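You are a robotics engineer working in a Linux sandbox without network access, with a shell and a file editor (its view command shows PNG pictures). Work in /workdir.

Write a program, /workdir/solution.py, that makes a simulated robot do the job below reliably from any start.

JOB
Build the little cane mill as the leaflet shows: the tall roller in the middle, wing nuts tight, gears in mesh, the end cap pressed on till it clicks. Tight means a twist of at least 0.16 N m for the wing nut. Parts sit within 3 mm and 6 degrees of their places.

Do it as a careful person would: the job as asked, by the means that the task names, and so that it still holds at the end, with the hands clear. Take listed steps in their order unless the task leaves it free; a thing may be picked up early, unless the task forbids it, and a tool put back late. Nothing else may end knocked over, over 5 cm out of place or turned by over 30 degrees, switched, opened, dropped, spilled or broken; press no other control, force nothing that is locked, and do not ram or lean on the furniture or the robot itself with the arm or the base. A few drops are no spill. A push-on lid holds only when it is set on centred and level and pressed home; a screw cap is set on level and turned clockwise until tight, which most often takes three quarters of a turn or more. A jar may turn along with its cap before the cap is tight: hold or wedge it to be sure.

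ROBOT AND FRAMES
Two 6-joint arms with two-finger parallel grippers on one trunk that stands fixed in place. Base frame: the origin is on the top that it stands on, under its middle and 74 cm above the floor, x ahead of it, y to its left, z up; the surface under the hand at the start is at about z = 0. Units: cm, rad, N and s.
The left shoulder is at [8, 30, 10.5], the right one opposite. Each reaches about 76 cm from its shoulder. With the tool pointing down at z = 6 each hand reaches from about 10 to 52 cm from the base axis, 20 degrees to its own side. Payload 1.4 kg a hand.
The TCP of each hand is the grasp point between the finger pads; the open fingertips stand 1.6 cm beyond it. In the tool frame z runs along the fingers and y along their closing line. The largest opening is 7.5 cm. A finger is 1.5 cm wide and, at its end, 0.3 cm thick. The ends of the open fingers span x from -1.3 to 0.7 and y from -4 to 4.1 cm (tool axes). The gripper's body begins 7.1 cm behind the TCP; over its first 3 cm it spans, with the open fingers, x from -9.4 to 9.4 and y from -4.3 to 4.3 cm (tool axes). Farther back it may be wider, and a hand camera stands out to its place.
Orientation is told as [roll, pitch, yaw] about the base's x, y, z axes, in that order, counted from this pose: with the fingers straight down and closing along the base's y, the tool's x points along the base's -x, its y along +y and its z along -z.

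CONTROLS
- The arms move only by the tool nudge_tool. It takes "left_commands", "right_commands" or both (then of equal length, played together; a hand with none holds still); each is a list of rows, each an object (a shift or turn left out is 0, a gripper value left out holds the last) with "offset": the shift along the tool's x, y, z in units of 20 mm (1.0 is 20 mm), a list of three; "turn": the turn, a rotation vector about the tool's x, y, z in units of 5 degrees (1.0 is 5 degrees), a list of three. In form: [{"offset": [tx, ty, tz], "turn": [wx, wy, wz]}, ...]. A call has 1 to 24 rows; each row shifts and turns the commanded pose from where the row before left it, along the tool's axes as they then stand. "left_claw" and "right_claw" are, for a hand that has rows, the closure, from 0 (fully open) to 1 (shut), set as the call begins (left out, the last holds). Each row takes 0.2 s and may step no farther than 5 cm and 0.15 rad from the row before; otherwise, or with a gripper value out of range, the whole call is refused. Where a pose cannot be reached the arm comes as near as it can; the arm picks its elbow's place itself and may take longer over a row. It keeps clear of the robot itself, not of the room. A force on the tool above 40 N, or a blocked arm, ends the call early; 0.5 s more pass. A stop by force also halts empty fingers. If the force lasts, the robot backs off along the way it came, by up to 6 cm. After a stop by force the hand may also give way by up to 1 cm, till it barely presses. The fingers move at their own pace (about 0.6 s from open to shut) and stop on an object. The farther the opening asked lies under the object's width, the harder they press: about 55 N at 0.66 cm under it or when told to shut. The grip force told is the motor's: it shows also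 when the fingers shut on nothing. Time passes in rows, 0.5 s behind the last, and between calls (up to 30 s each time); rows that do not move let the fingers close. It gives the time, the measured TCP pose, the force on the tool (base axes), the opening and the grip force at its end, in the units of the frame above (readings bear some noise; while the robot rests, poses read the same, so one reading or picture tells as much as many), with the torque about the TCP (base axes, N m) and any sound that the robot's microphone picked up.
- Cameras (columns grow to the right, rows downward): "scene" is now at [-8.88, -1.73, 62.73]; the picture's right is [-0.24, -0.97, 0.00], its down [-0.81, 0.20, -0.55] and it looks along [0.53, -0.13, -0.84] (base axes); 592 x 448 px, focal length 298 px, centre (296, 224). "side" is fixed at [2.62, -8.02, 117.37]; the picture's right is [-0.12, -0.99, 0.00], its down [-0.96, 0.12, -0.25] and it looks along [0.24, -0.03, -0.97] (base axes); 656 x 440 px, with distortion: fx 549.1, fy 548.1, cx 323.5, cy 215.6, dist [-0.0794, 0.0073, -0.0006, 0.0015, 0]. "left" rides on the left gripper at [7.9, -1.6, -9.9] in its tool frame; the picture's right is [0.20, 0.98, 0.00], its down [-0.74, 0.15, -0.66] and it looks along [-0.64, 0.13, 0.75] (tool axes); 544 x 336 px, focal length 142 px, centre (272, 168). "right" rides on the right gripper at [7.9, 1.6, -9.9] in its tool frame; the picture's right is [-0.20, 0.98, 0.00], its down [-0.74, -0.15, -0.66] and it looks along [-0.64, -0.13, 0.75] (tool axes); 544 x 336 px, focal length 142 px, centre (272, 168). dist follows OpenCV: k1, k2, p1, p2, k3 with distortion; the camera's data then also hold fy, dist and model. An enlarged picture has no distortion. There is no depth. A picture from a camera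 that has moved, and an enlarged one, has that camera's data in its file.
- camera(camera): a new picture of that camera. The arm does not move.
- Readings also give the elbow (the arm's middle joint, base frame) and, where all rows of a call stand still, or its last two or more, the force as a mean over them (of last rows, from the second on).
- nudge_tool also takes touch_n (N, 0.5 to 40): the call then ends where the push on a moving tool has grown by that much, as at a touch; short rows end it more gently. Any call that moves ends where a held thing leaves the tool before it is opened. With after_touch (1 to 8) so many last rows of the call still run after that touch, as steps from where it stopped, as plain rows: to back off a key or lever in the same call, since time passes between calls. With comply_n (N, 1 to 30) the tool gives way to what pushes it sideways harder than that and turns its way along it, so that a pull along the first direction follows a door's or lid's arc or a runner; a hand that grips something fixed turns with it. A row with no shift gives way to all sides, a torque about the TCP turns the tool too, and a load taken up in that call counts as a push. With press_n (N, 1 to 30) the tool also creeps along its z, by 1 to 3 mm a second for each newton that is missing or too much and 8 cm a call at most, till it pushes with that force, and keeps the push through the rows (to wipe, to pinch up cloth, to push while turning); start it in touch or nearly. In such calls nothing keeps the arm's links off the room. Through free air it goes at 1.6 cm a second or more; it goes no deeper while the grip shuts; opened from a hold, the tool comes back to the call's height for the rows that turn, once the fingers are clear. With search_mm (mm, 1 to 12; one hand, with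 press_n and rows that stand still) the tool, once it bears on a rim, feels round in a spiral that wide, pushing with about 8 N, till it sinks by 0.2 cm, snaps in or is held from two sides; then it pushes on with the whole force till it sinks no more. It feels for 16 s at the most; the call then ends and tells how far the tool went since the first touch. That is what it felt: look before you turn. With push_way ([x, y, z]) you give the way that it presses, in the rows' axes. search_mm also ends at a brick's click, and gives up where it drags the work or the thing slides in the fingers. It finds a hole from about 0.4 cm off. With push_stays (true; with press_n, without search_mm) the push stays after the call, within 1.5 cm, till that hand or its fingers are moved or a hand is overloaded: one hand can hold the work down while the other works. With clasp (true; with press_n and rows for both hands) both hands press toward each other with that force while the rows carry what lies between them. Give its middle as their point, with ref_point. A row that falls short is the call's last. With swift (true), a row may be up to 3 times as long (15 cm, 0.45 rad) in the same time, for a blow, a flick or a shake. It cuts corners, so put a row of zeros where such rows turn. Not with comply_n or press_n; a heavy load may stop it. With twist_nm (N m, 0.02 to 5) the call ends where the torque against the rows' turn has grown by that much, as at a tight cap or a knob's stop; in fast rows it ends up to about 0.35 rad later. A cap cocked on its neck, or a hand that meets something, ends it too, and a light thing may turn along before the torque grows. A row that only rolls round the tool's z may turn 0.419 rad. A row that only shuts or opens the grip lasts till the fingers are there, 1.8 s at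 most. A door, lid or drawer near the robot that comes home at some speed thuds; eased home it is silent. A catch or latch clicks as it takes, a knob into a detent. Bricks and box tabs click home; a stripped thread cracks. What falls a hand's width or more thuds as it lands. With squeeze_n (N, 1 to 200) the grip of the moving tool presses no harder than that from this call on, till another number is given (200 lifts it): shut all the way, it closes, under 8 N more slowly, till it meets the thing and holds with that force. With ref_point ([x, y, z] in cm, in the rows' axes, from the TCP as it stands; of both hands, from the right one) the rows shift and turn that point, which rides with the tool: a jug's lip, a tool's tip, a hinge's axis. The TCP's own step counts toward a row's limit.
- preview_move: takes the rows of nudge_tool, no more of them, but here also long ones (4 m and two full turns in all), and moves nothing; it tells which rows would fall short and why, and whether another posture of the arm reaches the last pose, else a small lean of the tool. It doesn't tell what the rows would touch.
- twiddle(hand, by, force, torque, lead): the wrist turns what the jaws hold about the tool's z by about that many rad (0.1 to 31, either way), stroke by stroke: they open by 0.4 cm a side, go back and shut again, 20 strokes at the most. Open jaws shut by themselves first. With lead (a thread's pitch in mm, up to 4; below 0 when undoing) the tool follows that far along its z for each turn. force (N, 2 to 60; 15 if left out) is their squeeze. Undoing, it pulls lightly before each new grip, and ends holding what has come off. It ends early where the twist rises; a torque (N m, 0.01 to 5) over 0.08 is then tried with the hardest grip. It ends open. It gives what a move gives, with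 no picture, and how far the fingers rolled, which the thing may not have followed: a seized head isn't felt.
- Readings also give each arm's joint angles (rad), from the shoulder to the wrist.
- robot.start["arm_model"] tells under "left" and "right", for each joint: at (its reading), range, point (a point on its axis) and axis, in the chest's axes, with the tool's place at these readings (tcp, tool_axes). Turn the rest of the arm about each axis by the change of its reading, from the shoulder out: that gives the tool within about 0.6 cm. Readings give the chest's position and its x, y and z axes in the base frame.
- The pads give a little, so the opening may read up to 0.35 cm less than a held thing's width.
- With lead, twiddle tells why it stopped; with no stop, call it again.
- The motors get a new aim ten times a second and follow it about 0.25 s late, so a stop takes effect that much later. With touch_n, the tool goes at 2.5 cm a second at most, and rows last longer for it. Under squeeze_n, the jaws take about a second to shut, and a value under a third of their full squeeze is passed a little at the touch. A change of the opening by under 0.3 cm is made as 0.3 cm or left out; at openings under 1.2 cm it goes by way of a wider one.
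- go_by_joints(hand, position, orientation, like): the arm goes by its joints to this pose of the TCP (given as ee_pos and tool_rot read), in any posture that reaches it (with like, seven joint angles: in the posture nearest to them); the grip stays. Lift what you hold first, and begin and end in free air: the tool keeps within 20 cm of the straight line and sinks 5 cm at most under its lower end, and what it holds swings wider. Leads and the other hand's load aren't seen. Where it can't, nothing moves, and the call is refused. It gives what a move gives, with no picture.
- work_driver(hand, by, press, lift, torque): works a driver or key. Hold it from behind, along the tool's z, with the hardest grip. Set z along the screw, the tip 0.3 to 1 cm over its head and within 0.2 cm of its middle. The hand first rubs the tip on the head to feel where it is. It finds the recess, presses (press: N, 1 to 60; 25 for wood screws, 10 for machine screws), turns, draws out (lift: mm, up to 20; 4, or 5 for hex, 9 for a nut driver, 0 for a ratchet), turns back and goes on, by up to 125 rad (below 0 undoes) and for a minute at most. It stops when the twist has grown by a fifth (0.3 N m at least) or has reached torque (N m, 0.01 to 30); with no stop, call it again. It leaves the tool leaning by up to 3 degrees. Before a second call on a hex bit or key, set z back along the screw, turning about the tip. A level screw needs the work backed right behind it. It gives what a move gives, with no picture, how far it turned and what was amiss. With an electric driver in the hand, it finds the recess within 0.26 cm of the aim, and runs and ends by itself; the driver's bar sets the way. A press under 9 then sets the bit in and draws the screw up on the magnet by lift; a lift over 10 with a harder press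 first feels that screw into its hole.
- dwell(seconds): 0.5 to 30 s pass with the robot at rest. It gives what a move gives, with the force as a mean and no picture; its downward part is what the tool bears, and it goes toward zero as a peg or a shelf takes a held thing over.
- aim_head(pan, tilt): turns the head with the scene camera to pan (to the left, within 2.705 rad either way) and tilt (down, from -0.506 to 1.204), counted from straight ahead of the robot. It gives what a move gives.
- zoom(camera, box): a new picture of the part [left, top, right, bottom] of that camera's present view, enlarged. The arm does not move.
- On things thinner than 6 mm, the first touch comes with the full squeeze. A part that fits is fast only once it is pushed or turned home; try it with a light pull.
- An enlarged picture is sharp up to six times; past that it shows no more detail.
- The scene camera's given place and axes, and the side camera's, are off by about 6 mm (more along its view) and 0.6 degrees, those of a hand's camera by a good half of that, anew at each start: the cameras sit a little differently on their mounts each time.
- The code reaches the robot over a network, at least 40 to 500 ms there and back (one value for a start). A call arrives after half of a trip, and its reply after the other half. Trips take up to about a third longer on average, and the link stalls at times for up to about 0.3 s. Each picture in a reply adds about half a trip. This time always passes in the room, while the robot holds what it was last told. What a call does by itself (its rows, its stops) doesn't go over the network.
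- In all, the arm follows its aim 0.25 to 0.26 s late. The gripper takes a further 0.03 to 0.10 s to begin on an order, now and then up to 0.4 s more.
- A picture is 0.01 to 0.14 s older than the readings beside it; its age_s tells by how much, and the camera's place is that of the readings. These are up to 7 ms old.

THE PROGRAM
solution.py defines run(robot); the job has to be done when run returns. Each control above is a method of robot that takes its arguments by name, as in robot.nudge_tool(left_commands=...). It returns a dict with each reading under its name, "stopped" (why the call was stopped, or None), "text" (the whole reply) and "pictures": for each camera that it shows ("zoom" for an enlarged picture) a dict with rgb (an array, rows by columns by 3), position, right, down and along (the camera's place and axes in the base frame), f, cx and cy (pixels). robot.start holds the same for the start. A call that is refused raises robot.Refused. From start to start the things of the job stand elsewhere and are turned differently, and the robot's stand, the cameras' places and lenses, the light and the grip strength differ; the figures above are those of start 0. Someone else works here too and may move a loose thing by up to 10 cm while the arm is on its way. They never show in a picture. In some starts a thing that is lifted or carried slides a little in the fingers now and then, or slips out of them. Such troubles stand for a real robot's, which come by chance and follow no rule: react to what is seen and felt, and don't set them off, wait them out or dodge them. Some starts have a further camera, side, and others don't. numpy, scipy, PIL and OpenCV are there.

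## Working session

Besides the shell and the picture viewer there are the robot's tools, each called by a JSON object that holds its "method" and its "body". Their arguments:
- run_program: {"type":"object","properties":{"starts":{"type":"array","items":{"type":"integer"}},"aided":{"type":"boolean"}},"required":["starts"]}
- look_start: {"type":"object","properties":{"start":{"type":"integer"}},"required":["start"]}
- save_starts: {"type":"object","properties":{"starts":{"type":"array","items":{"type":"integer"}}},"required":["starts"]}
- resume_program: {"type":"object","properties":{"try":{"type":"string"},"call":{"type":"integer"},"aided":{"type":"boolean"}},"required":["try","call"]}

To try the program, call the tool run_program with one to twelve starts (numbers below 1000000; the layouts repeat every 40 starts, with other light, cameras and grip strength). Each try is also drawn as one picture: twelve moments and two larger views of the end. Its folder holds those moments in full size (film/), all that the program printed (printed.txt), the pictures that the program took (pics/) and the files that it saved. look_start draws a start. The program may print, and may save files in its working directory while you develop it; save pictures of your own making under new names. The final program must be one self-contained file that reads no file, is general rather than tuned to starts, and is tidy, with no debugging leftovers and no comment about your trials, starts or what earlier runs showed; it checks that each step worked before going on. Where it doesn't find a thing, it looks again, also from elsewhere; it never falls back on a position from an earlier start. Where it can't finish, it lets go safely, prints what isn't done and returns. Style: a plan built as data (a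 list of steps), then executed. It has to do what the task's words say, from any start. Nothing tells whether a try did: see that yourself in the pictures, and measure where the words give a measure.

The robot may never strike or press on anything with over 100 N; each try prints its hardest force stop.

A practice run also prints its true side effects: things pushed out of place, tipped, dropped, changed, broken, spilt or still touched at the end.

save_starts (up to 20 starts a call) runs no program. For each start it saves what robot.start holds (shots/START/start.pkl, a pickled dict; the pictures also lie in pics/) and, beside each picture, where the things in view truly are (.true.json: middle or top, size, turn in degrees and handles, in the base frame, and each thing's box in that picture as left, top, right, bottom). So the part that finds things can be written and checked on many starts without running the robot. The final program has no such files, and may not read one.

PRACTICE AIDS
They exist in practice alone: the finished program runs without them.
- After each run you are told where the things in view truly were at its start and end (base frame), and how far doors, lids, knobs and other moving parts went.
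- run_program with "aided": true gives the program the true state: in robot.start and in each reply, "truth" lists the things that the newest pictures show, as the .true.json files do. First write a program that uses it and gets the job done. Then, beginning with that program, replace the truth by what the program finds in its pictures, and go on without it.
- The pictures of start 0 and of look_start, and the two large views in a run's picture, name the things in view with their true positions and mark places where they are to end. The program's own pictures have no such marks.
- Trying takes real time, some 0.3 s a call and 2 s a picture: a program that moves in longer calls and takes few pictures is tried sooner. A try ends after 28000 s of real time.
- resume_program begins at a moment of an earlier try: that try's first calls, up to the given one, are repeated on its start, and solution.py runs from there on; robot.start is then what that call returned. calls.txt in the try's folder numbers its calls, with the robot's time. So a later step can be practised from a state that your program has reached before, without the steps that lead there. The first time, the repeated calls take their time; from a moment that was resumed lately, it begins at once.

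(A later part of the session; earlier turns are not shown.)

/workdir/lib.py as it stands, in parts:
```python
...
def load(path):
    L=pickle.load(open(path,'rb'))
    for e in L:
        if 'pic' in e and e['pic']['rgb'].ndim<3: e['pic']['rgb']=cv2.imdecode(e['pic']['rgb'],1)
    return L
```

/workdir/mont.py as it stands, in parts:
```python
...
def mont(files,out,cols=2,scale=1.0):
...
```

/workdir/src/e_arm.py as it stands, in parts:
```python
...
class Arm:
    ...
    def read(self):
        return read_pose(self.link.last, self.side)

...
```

View /workdir/start0/pics/000_scene.png

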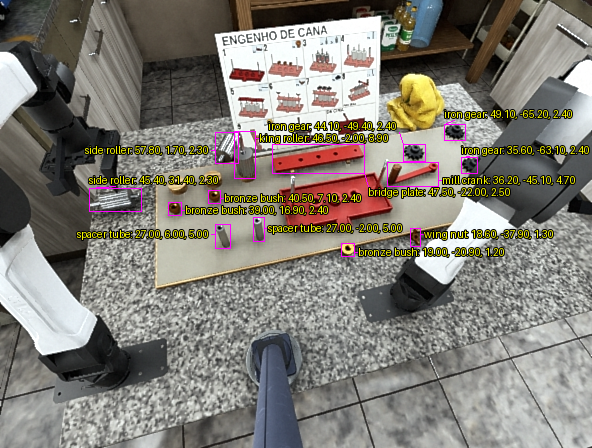

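View /workdir/start0/pics/000_side.png

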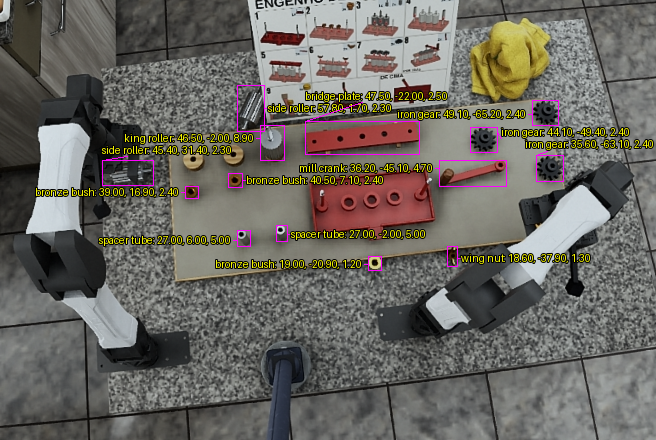

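```bash
cd /workdir && cat solution.py truth.py mont.py && ls tmp exp runs && python3 -c "
from lib import *
L=load('runs/011_start44/data.pkl')
for e in L: print(e['tag'],e.get('cam'),e['pic']['rgb'].shape if 'pic' in e else '', e['pic']['f'] if 'pic' in e else '')
print(L[-1])
" | cut -c1-1500
```

```text
exec(open('/workdir/dev.py').read())
def both(d,path):
    R={}
    for side in path:
        qa=joints_for(side,d.T(side))[0]; qb=np.array(path[side]); n=24
        P=[chain(side,qa+(qb-qa)*i/n)[2] for i in range(n+1)]; R[side+'_commands']=d.rows(P[0],P[1:])
    d.call('nudge_tool',**R)
def run(robot):
    d=Dev(robot); tr=robot.start['truth']
    b=[t for t in tr if t['name']=='bridge plate'][0]['centre']; yb=b[1]; xb=b[0]-15
    R={}
    for side in ('left','right'):
        A=d.T(side); B=tool(A[:3,3]+[0,0,10],25,heading(A[:3,3]-ARM_BASE[side])/DEG); R[side+'_commands']=d.rows(A,[blend(A,B,(i+1)/5) for i in range(5)])
    d.call('nudge_tool',**R)
    both(d,{'left':[1.9,-.1,1.75,.95,0,0],'right':[-1.9,-.1,1.75,.95,0,0]})
    for cam in ('scene','side'):
        d.cam(cam,'full')
        p=robot.start['pictures'][cam]; dist=np.linalg.norm(np.array(p['position'])-[xb,yb,0]); k=9.5*dist/p['f']
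        for P in ([xb+4,yb,3],[xb+6,yb+36,3],[xb-1,yb-34,3]): d.zoom_at(cam,P,k,'wide')
    seen=list(tr)
    for e in d.log:
        for t in e['truth'] or []:
            if not any(o['name']==t['name'] and np.linalg.norm(np.subtract(o['centre'],t['centre']))<1 for o in seen): seen.append(t)
    for t in seen:
        if t['name'] not in('bridge plate',):
            for cam in ('scene','side'): d.zoom_at(cam,t['centre'],6,'far:'+t['name'])
    d.log.append(dict(tag='truth',truth=seen))
    for e in d.log[:-1]: e['truth']=None; e['pic']=dict(e['pic'],rgb=cv2.imencode('.png',e['pic']['rgb'])[1])
    d.p('done'); d.save()
import json,glob,pickle
def truth(s):
    out=[]
    for f in sorted(glob.glob(f'shots/{s}/pics/*.true.json')):
        for t in json.load(open(f))['things']:
            if not any(o['name']==t['name'] and o['centre']==t['centre'] for o in out): out.append(t)
    return sorted(out,key=lambda t:t['name'])
def start(s): return pickle.load(open(f'shots/{s}/start.pkl','rb'))
import sys, cv2, numpy as np
def mont(files,out,cols=2,scale=1.0):
    ims=[cv2.imread(f) if isinstance(f,str) else f for f in files]
    ims=[cv2.resize(i,None,fx=scale,fy=scale,interpolation=cv2.INTER_CUBIC if scale>1 else cv2.INTER_AREA) for i in ims]
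    h=max(i.shape[0] for i in ims); w=max(i.shape[1] for i in ims)
    rows=(len(ims)+cols-1)//cols
    M=np.zeros((rows*h,cols*w,3),np.uint8)
    for k,i in enumerate(ims):
        M[k//cols*h:k//cols*h+i.shape[0],k%cols*w:k%cols*w+i.shape[1]]=i
    cv2.imwrite(out,M)
if __name__=='__main__':
    mont(sys.argv[4:],sys.argv[1],int(sys.argv[2]),float(sys.argv[3]))
exp:

runs:
002_start1
004_start0
005_start2
006_start2
006_start9
007_start9
008_start38
010_start9
011_start40
011_start41
011_start44
011_start45
011_start46
011_start51
011_start53
011_start56
011_start58
011_start65
011_start74
011_start78

tmp:
a.png
b.png
c.png
cal.pkl
f1.py
g1.py
p1.py
p2.py
t1.py
t2.py
t3.py
t4.py
t5.py
t6.py
t7.py
t8.py
v1.py
v2.py
v3.py
v4.py
full scene (448, 592, 3) 260.2
wide scene (448, 592, 3) 713.8
wide scene (448, 592, 3) 713.8
wide scene (448, 592, 3) 713.9
full side (440, 656, 3) 553.9
wide side (444, 656, 3) 1495.5
wide side (444, 656, 3) 1482.4
wide side (444, 656, 3) 1472.7
far:bronze bush scene (448, 592, 3) 1560.6
far:bronze bush side (444, 656, 3) 3235.7
far:side roller scene (448, 592, 3) 1562.3
far:side roller side (444, 656, 3) 3243.1
far:iron gear scene (448, 592, 3) 1560.6
far:iron gear side (444, 656, 3) 3290.8
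far:bronze bush scene (448, 592, 3) 1560.7
far:bronze bush side (444, 656, 3) 3313.8
far:king roller scene (448, 592, 3) 1560.7
far:king roller side (444, 656, 3) 3264.6
far:iron gear scene (448, 592, 3) 1560.6
far:iron gear side (444, 656, 3) 3196.8
far:bronze bush scene (448, 592, 3) 1560.6
far:bronze bush side (444, 656, 3) 3313.8
far:side roller scene (448, 592, 3) 1560.7
far:side roller side (444, 656, 3) 3288.2
far:iron gear scene (448, 592, 3) 1562.3
far:iron gear side (444, 656, 3) 3216.1
far:spacer tube scene (448, 592, 3) 1560.6
far:spacer tube side (444, 656, 3) 3301.0
far:spacer tube scene (448, 592, 3) 1560.7
far:spacer tube side (444, 656, 3) 3316.4
far:mill crank scene (448, 592, 3) 1560.7
far:mill crank side (444, 656, 3) 3260.5
far:wing nut scene (448, 592, 3) 1560.6
far:wing nut side (444, 656, 3) 3319.1
far:wing nut scene (448, 592, 3) 1560.7
far:wing nut side (444, 656, 3) 3268.0
far:end cap scene (448, 592, 3) 1562.3
far:end cap side (444, 656, 3) 3225.9
truth None  
{'tag': 'truth', 'truth': [{'name': 'bronze bush', 'centre': [50.1, 46.8, 1.2], 'size': [2.8, 2.8, 2.3], 'yaw': 46.0, 'tilt': 180, 'foot_top_z': [0.0, 2.3]}, {'name': 'side roller', 'centre': [32.5, 51.4, 2.3], 'size': [4.7, 4.7, 11.8], 'yaw': -179.0, 'tilt': 90, 'foot_top_z': [-1.0, 5.6]}, {'name': 'iron gear', 'centre': [41.8, -19.6, 2.4], 'size': [5.7, 5.7, 2.4], 'yaw': 87.0, 'tilt': 0, 'foot_top_z': [1.2, 3.6]}, {'name': 'bronze bush', 'centre': [21.0, 17.7, 2.4], 'size': [2.8, 2.8, 2.3], 'yaw': -139.0, 'tilt': 0, 'foot_top_z': [1.2, 3.5]}, {'name': 'king roller', 'centre': [63.5, 23.4, 2.3], 'size': [4.7, 4.7, 15.1], 'yaw': 91.0, 'tilt': 90, 'foot_top_z': [-0.3, 4.9]}, {'name': 'iron gear', 'centre': [47.2, -49.3, 1.2], 'size': [5.7, 5.7, 2.4], 'yaw': -151.0, 'tilt': 0, 'foot_top_z':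 [0.0, 2.4]}, {'name': 'bronze bush', 'centre': [18.7, -7.5, 1.2], 'size': [2.8, 2.8, 2.3], 'yaw': 38.0, 'tilt': 71, 'foot_top_z': [-0.8, 3.2]}, {'name': 'side roller', 'centre': [46.5, 27.0, 7.2], 'size': [4.7, 4.7, 11.8], 'yaw': -90.0, 'tilt': 0, 'foot_top_z': [1.3, 13.1]}, {'name': 'iron gear', 'centre': [38.2, -48.5, 1.8], 'size': [5.7, 5.7, 2.4], 'yaw': -158.0, 'tilt': 14, 'foot_top_z': [-0.2, 3.9]}, {'name': 'spacer tube', 'centre': [27.0, 26.0, 5.0], 'size': [1.8, 1.7, 7.5], 'yaw': -90.0, 'tilt': 0, 'foot_top_z': [1.2, 8.7]}, {'name': 'spacer tube', 'centre': [27.0, 18.0, 5.0], 'size': [1.8, 1.7, 7.5], 'yaw': -90.0, 'tilt': 0, 'foot_top_z': [1.2, 8.7]}, {'name': 'bridge plate', 'centre
```

```bash
cd /workdir && python3 -c "
from lib import *
L=load('runs/011_start44/data.pkl')
mont([e['pic']['rgb'][...,::-1] for e in L[:8]],'tmp/a.png',3,1.0)
"; cat tmp/f1.py | head -60; cat tmp/v1.py | head -40
```

```text
exec(open('lib.py').read())
D=dict(h=2.2,rho=.2,br=1.7,bz=2.5,bore=.8,ch=.93,cd=.15,p=5.0,sp=10.8,sr=1.3,sz=2.5,floor=1.0,st=12.9,str=.4,str2=.3,w=6,l=13,bx=15,bh=.62,bs=.43,bt=1.8,
 x0=-12.0,x1=20.4,y0=-43.9,y1=43.9,e=.4,ez=0,oz=-.2,hx=14,hy=20,hp=9,hr=2.2,hh=2.1,hb=.62,lx0=23,lx1=33,lz0=-1,lz1=27,ly0=-20.5,ly1=20.5,sw=1.6,sl=8.5,sh=1.6)
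def foot(D):
    s=Shape(0.3,COLOURED); h,r=D['h'],D['rho']; w,l=D['w'],D['l']
    s.box(-w+r,w-r,-l+r,l-r,0,D['floor'],False); s.box(-8.5,-6,-1.5,1.5,0,1,False)
    c=np.array([(-w+r,-l+r),(w-r,-l+r),(w-r,l-r),(-w+r,l-r)])
    runs=[(c[0],c[1]),(c[1],c[2]),(c[2],c[3]),(c[3],(c[3][0],2)),((c[0][0],-2),c[0])]
    for a,b in runs:
        s.rod((*a,h-r),(*b,h-r),r,paint=OUTLINE)
        lo,hi=np.minimum(a,b)-r,np.maximum(a,b)+r
        s.box(lo[0],hi[0],lo[1],hi[1],0,h-r,False)
    for y in(-1,0,1):
        at=(0,y*D['p']); s.drum(D['br'],D['floor'],D['bz'],at,(False,True),False,step=.15); s.circle(D['ch'],D['bz'],at,step=.15); s.circle(D['bore'],D['bz']-D['cd'],at,(D['ch'],D['bz']),step=.15)
        s.circle(D['bh'],D['bt'],(D['bx'],y*D['p']),step=.15)
        at=(D['hx'],D['hy']+(y+1)*D['hp']); s.drum(D['hr'],0,D['hh'],at,(False,True)); s.circle(D['hb'],D['hh'],at)
    for y in(-1,1):
        at=(0,y*D['sp']); s.drum(D['sr'],D['floor'],D['sz'],at,(False,True),False,step=.15); s.drum(D['str'],D['sz'],D['st']-.2,at,(False,False)); s.circle(D['str2'],D['st'],at)
        s.circle(D['bs'],D['bt'],(D['bx'],y*D['sp']),step=.15)
    s.box(D['bx']-2.3,D['bx']+2.3,-12.5,12.5,D['bt']-1,D['bt'])
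    s.step=.6
    for e,z in((0,D['ez']),(-D['e'],D['oz'])): s.loop([(D['x0']+e,D['y0']+e,z),(D['x1']-e,D['y0']+e,z),(D['x1']-e,D['y1']-e,z),(D['x0']+e,D['y1']-e,z)])
    s.step=.3
    return s.finish()
if __name__=='__main__':
  sh=foot(D); items=[]; cal={}
  for st in (44,45,46,51,53,56,58,65,74,78):
    L=load('runs/011_start%d/data.pkl'%st); b=[t for t in L[-1]['truth'] if t['name']=='bridge plate'][0]['centre']; M=pose((b[0]-15,b[1],1.2))
    for cam in('scene','side'):
        vs=[View(e['pic'],camera_pose(e['pic'])) for e in L if e['tag']=='wide' and e['cam']==cam]
        u=Unknown(M,1,1); S=[Sighting(v,sh,[u],most=600) for v in vs]; f=Fit(S,[u]).run((1,.5,.2,.05,0)); u.guess=u.T
        items.append((S,[u]))
  D=bundle(foot,D,[k for k in D if k not in('floor','l','lx0','lx1','lz0','lz1','ly0','ly1','sw','sl','sh','bore','cd','str2','bz','ch')],items,5,quiet=True)
  
  ims=[]
  for i,st in enumerate((44,45,46,51,53,56,58,65,74,78)):
    L=load('runs/011_start%d/data.pkl'%st); T=items[2*i+1][1][0].T; e=[e for e in L if e['tag']=='full'][1]['pic']
    K=np.array([[e['f'],0,e['cx']-.5],[0,e['fy'],e['cy']-.5],[0,0,1]]); C=inv(inv(T)@camera_pose(e)); k=4
    y,x=np.meshgrid(np.arange(62,-62,-1/k),np.arange(48,-32,-1/k)); P=np.stack([x,y,0*x-1.2],-1).reshape(-1,3)
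    uv=cv2.projectPoints(P,rotvec(C),C[:3,3],K,e['dist'])[0].reshape(*x.shape,2).astype(np.float32); im=cv2.remap(e['rgb'][...,::-1].copy(),uv,None,cv2.INTER_LINEAR)
    for g in range(-60,61,10): cv2.line(im,((62-g)*k,0),((62-g)*k,999),(0,255,0) if g==0 else (255,255,0)); cv2.line(im,(0,(48-g)*k),(999,(48-g)*k),(0,255,0) if g==0 else (255,255,0))
    cv2.putText(im,str(np.round(inv(C)[:3,3])),(5,300),0,.6,(0,0,255),2); ims.append(im)
  mont(ims[:9],'tmp/a.png',3,1.2)
  for i in (0,2,4):
    print(items[i][0][0].view.C[:3,3],items[i][1][0].T[:3,3])

  pickle.dump([(S[0].view.C,U[0].T) for S,U in items],open('tmp/cal.pkl','wb'))
exec(open('lib.py').read())
ims=[]
for s in (44,46):
    L=load('runs/011_start%d/data.pkl'%s)
    ims+=[e['pic']['rgb'][...,::-1] for e in L if e['tag'] in('wide','full')]
for e in L[:8]: print({k:v for k,v in e['pic'].items() if k!='rgb'})
mont(ims,'tmp/a.png',4,0.75)
```

View /workdir/tmp/a.png

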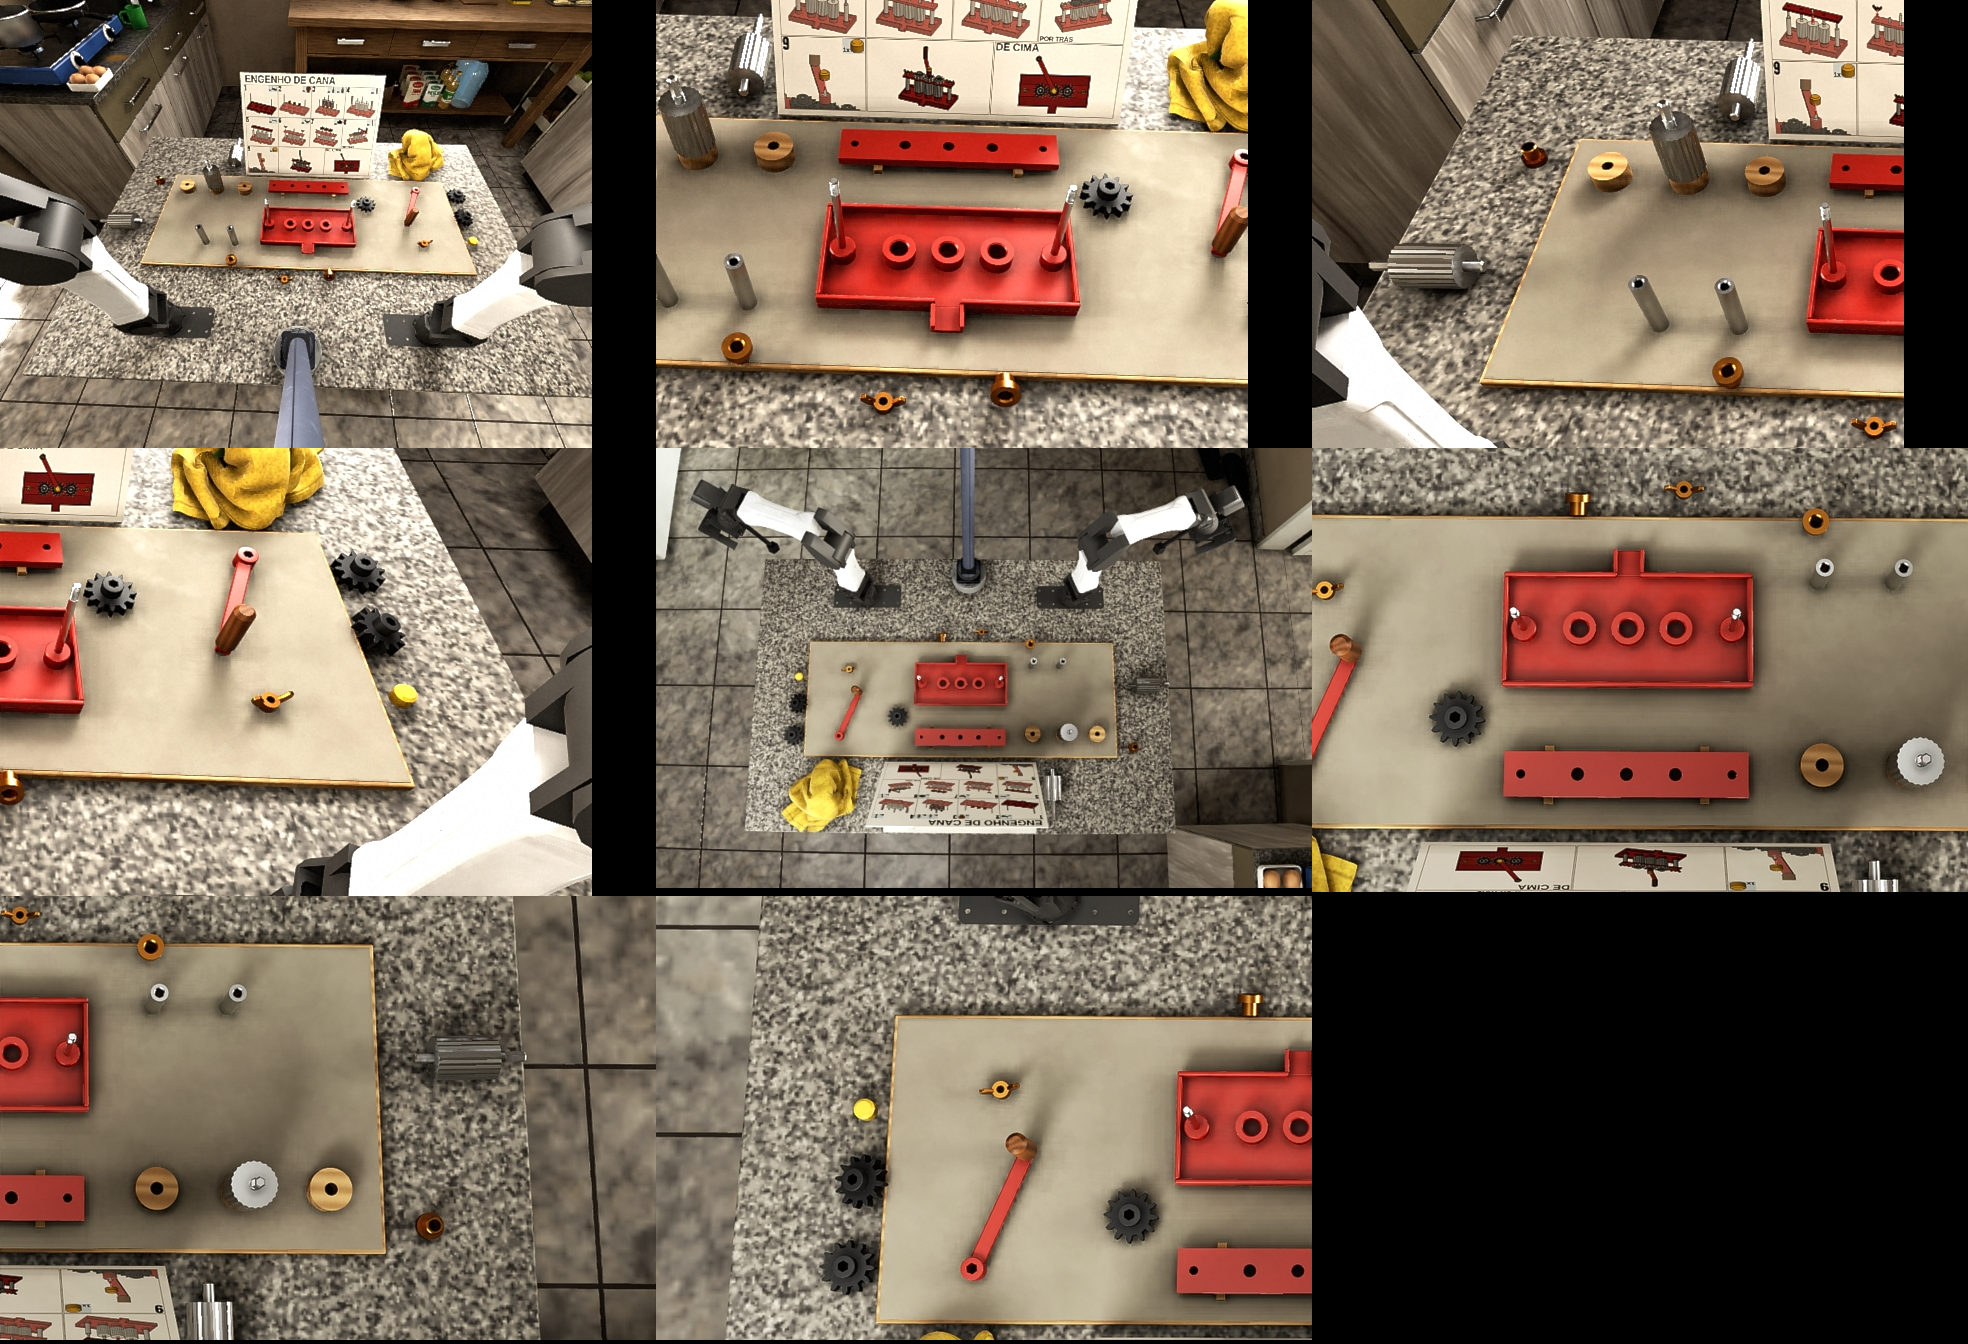

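```bash
cd /workdir && df -h . | tail -1 && cat > tmp/c1.py <<'E'
exec(open('lib.py').read())
for st in (44,45,46,51,53,56,58,65,74,78):
    L=load('runs/011_start%d/data.pkl'%st); tr=L[-1]['truth']
    for cam in ('scene','side'):
        e=[e for e in L if e['tag']=='wide' and e['cam']==cam][0]; rgb=e['pic']['rgb']
        hsv=cv2.cvtColor(rgb.astype(np.float32)/255,cv2.COLOR_RGB2HSV); g=np.median(rgb[hsv[...,1]<.4],0)
        out='%d %5s grey %s |'%(st,cam,g.astype(int))
        for name in ('bronze bush','wing nut','end cap','mill crank','iron gear'):
            es=[e for e in L if e['tag']=='far:'+name and e['cam']==cam]
            if not es: out+=' -'; continue
            im=es[0]['pic']['rgb'].astype(np.float32)/g*120/255; h,w=im.shape[:2]; c=cv2.cvtColor(im[h//2-45:h//2+45,w//2-45:w//2+45].astype(np.float32),cv2.COLOR_RGB2HSV).reshape(-1,3)
            c[:,0]=(c[:,0]+60)%360-60
            if name=='iron gear': out+=' gear V %s'%np.percentile(c[:,2]*255/120,[20,50,70]).round(2)
            else:
                m=c[c[:,1]>.4]; out+=' %s h%s s%.2f'%(name[-4:],np.percentile(m[:,0],[10,50,90]).astype(int),np.median(m[:,1])) if len(m) else ' ?'
        print(out)
E
python3 tmp/c1.py
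```

```text
/dev/vda        252G  2.6G   79G   4% /
44 scene grey [187 169 142] | bush h[12 20 27] s0.94  nut h[18 28 33] s0.77  cap h[41 68 71] s0.63 rank h[-3  2  7] s0.63 gear V [0.08 0.91 1.09]
44  side grey [140 127 106] | bush h[14 28 30] s0.87  nut h[22 32 33] s0.77  cap h[44 62 64] s0.59 rank h[0 0 3] s0.61 gear V [0.29 0.48 0.58]
45 scene grey [125 111  89] | bush h[ 6 25 29] s0.94  nut h[27 31 35] s0.87 ? rank h[0 1 5] s0.71 gear V [0.06 0.27 0.46]
45  side grey [125 113  93] | bush h[11 30 31] s0.87  nut h[17 29 32] s0.90  cap h[51 61 63] s0.56 rank h[-2 -1  1] s0.60 gear V [0.26 0.39 0.44]
46 scene grey [160 156 146] | bush h[17 28 30] s0.92  nut h[16 28 35] s0.80 ? rank h[0 1 2] s0.62 gear V [0.2  1.22 1.36]
46  side grey [140 137 123] | bush h[12 28 29] s0.91  nut h[16 28 35] s0.86  cap h[41 57 59] s0.56 rank h[-1  0  2] s0.59 gear V [0.14 0.52 0.76]
51 scene grey [153 148 135] | bush h[18 25 31] s0.90  nut h[20 30 45] s0.72  cap h[33 49 57] s0.60 rank h[-1  0  3] s0.60 gear V [0.14 0.5  0.84]
51  side grey [154 144 127] | bush h[12 29 30] s0.91  nut h[23 41 46] s0.59  cap h[46 56 57] s0.56 rank h[-1  0  1] s0.58 gear V [0.46 0.65 0.87]
53 scene grey [142 135 118] | bush h[ 0 25 28] s0.93 ?  cap h[ 3 36 62] s1.00 rank h[0 0 3] s0.63 gear V [0.03 0.42 0.84]
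53  side grey [137 124 107] | bush h[ 8 27 29] s0.93  nut h[27 31 38] s0.84  cap h[46 62 66] s0.53 rank h[-2 -1  3] s0.57 gear V [0.14 0.58 0.77]
56 scene grey [139 136 136] | bush h[16 28 31] s0.89  nut h[17 33 37] s0.71  cap h[44 51 53] s0.60 rank h[ -6  -5 219] s0.47 gear V [0.15 0.94 1.1 ]
56  side grey [120 120 118] | bush h[ 0 23 47] s0.72  nut h[22 33 34] s0.72  cap h[48 52 53] s0.64 rank h[-1  0  1] s0.65 gear V [0.31 0.46 0.51]
58 scene grey [131 128 114] | bush h[17 28 33] s0.89  nut h[15 34 39] s0.69  cap h[37 51 55] s0.70 rank h[-3 -2  3] s0.54 gear V [0.05 0.58 0.95]
58  side grey [141 137 123] | bush h[22 29 34] s0.86  nut h[23 52 54] s0.47  cap h[50 56 57] s0.53 rank h[-3 -2  1] s0.53 gear V [0.32 0.64 0.68]
65 scene grey [148 146 145] | bush h[14 27 30] s0.90  nut h[18 27 40] s0.83  cap h[214 217 231] s0.49 rank h[-1  0  0] s0.55 gear V [0.17 1.19 1.32]
65  side grey [146 139 133] | bush h[ 8 27 29] s0.90  nut h[21 33 44] s0.60  cap h[46 53 56] s0.71 rank h[-1  0  1] s0.57 gear V [0.33 0.62 0.7 ]
74 scene grey [144 140 125] | bush h[ 8 27 29] s0.92  nut h[19 32 42] s0.63  cap h[46 54 57] s0.63 rank h[-4 -3  3] s0.53 gear V [0.22 0.91 1.25]
74  side grey [129 128 115] | bush h[12 29 31] s0.89  nut h[20 46 47] s0.53  cap h[50 54 55] s0.54 rank h[-2 -1  1] s0.58 gear V [0.15 0.53 0.65]
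78 scene grey [175 168 154] | bush h[22 28 33] s0.87  nut h[13 29 34] s0.82  cap h[ 64 186 236] s0.51 rank h[0 1 1] s0.66 gear V [0.06 0.56 0.75]
78  side grey [140 131 117] | bush h[16 26 31] s0.90  nut h[22 28 47] s0.82  cap h[52 56 58] s0.61 rank h[-3 -2  3] s0.50 gear V [0.28 0.58 0.62]
```

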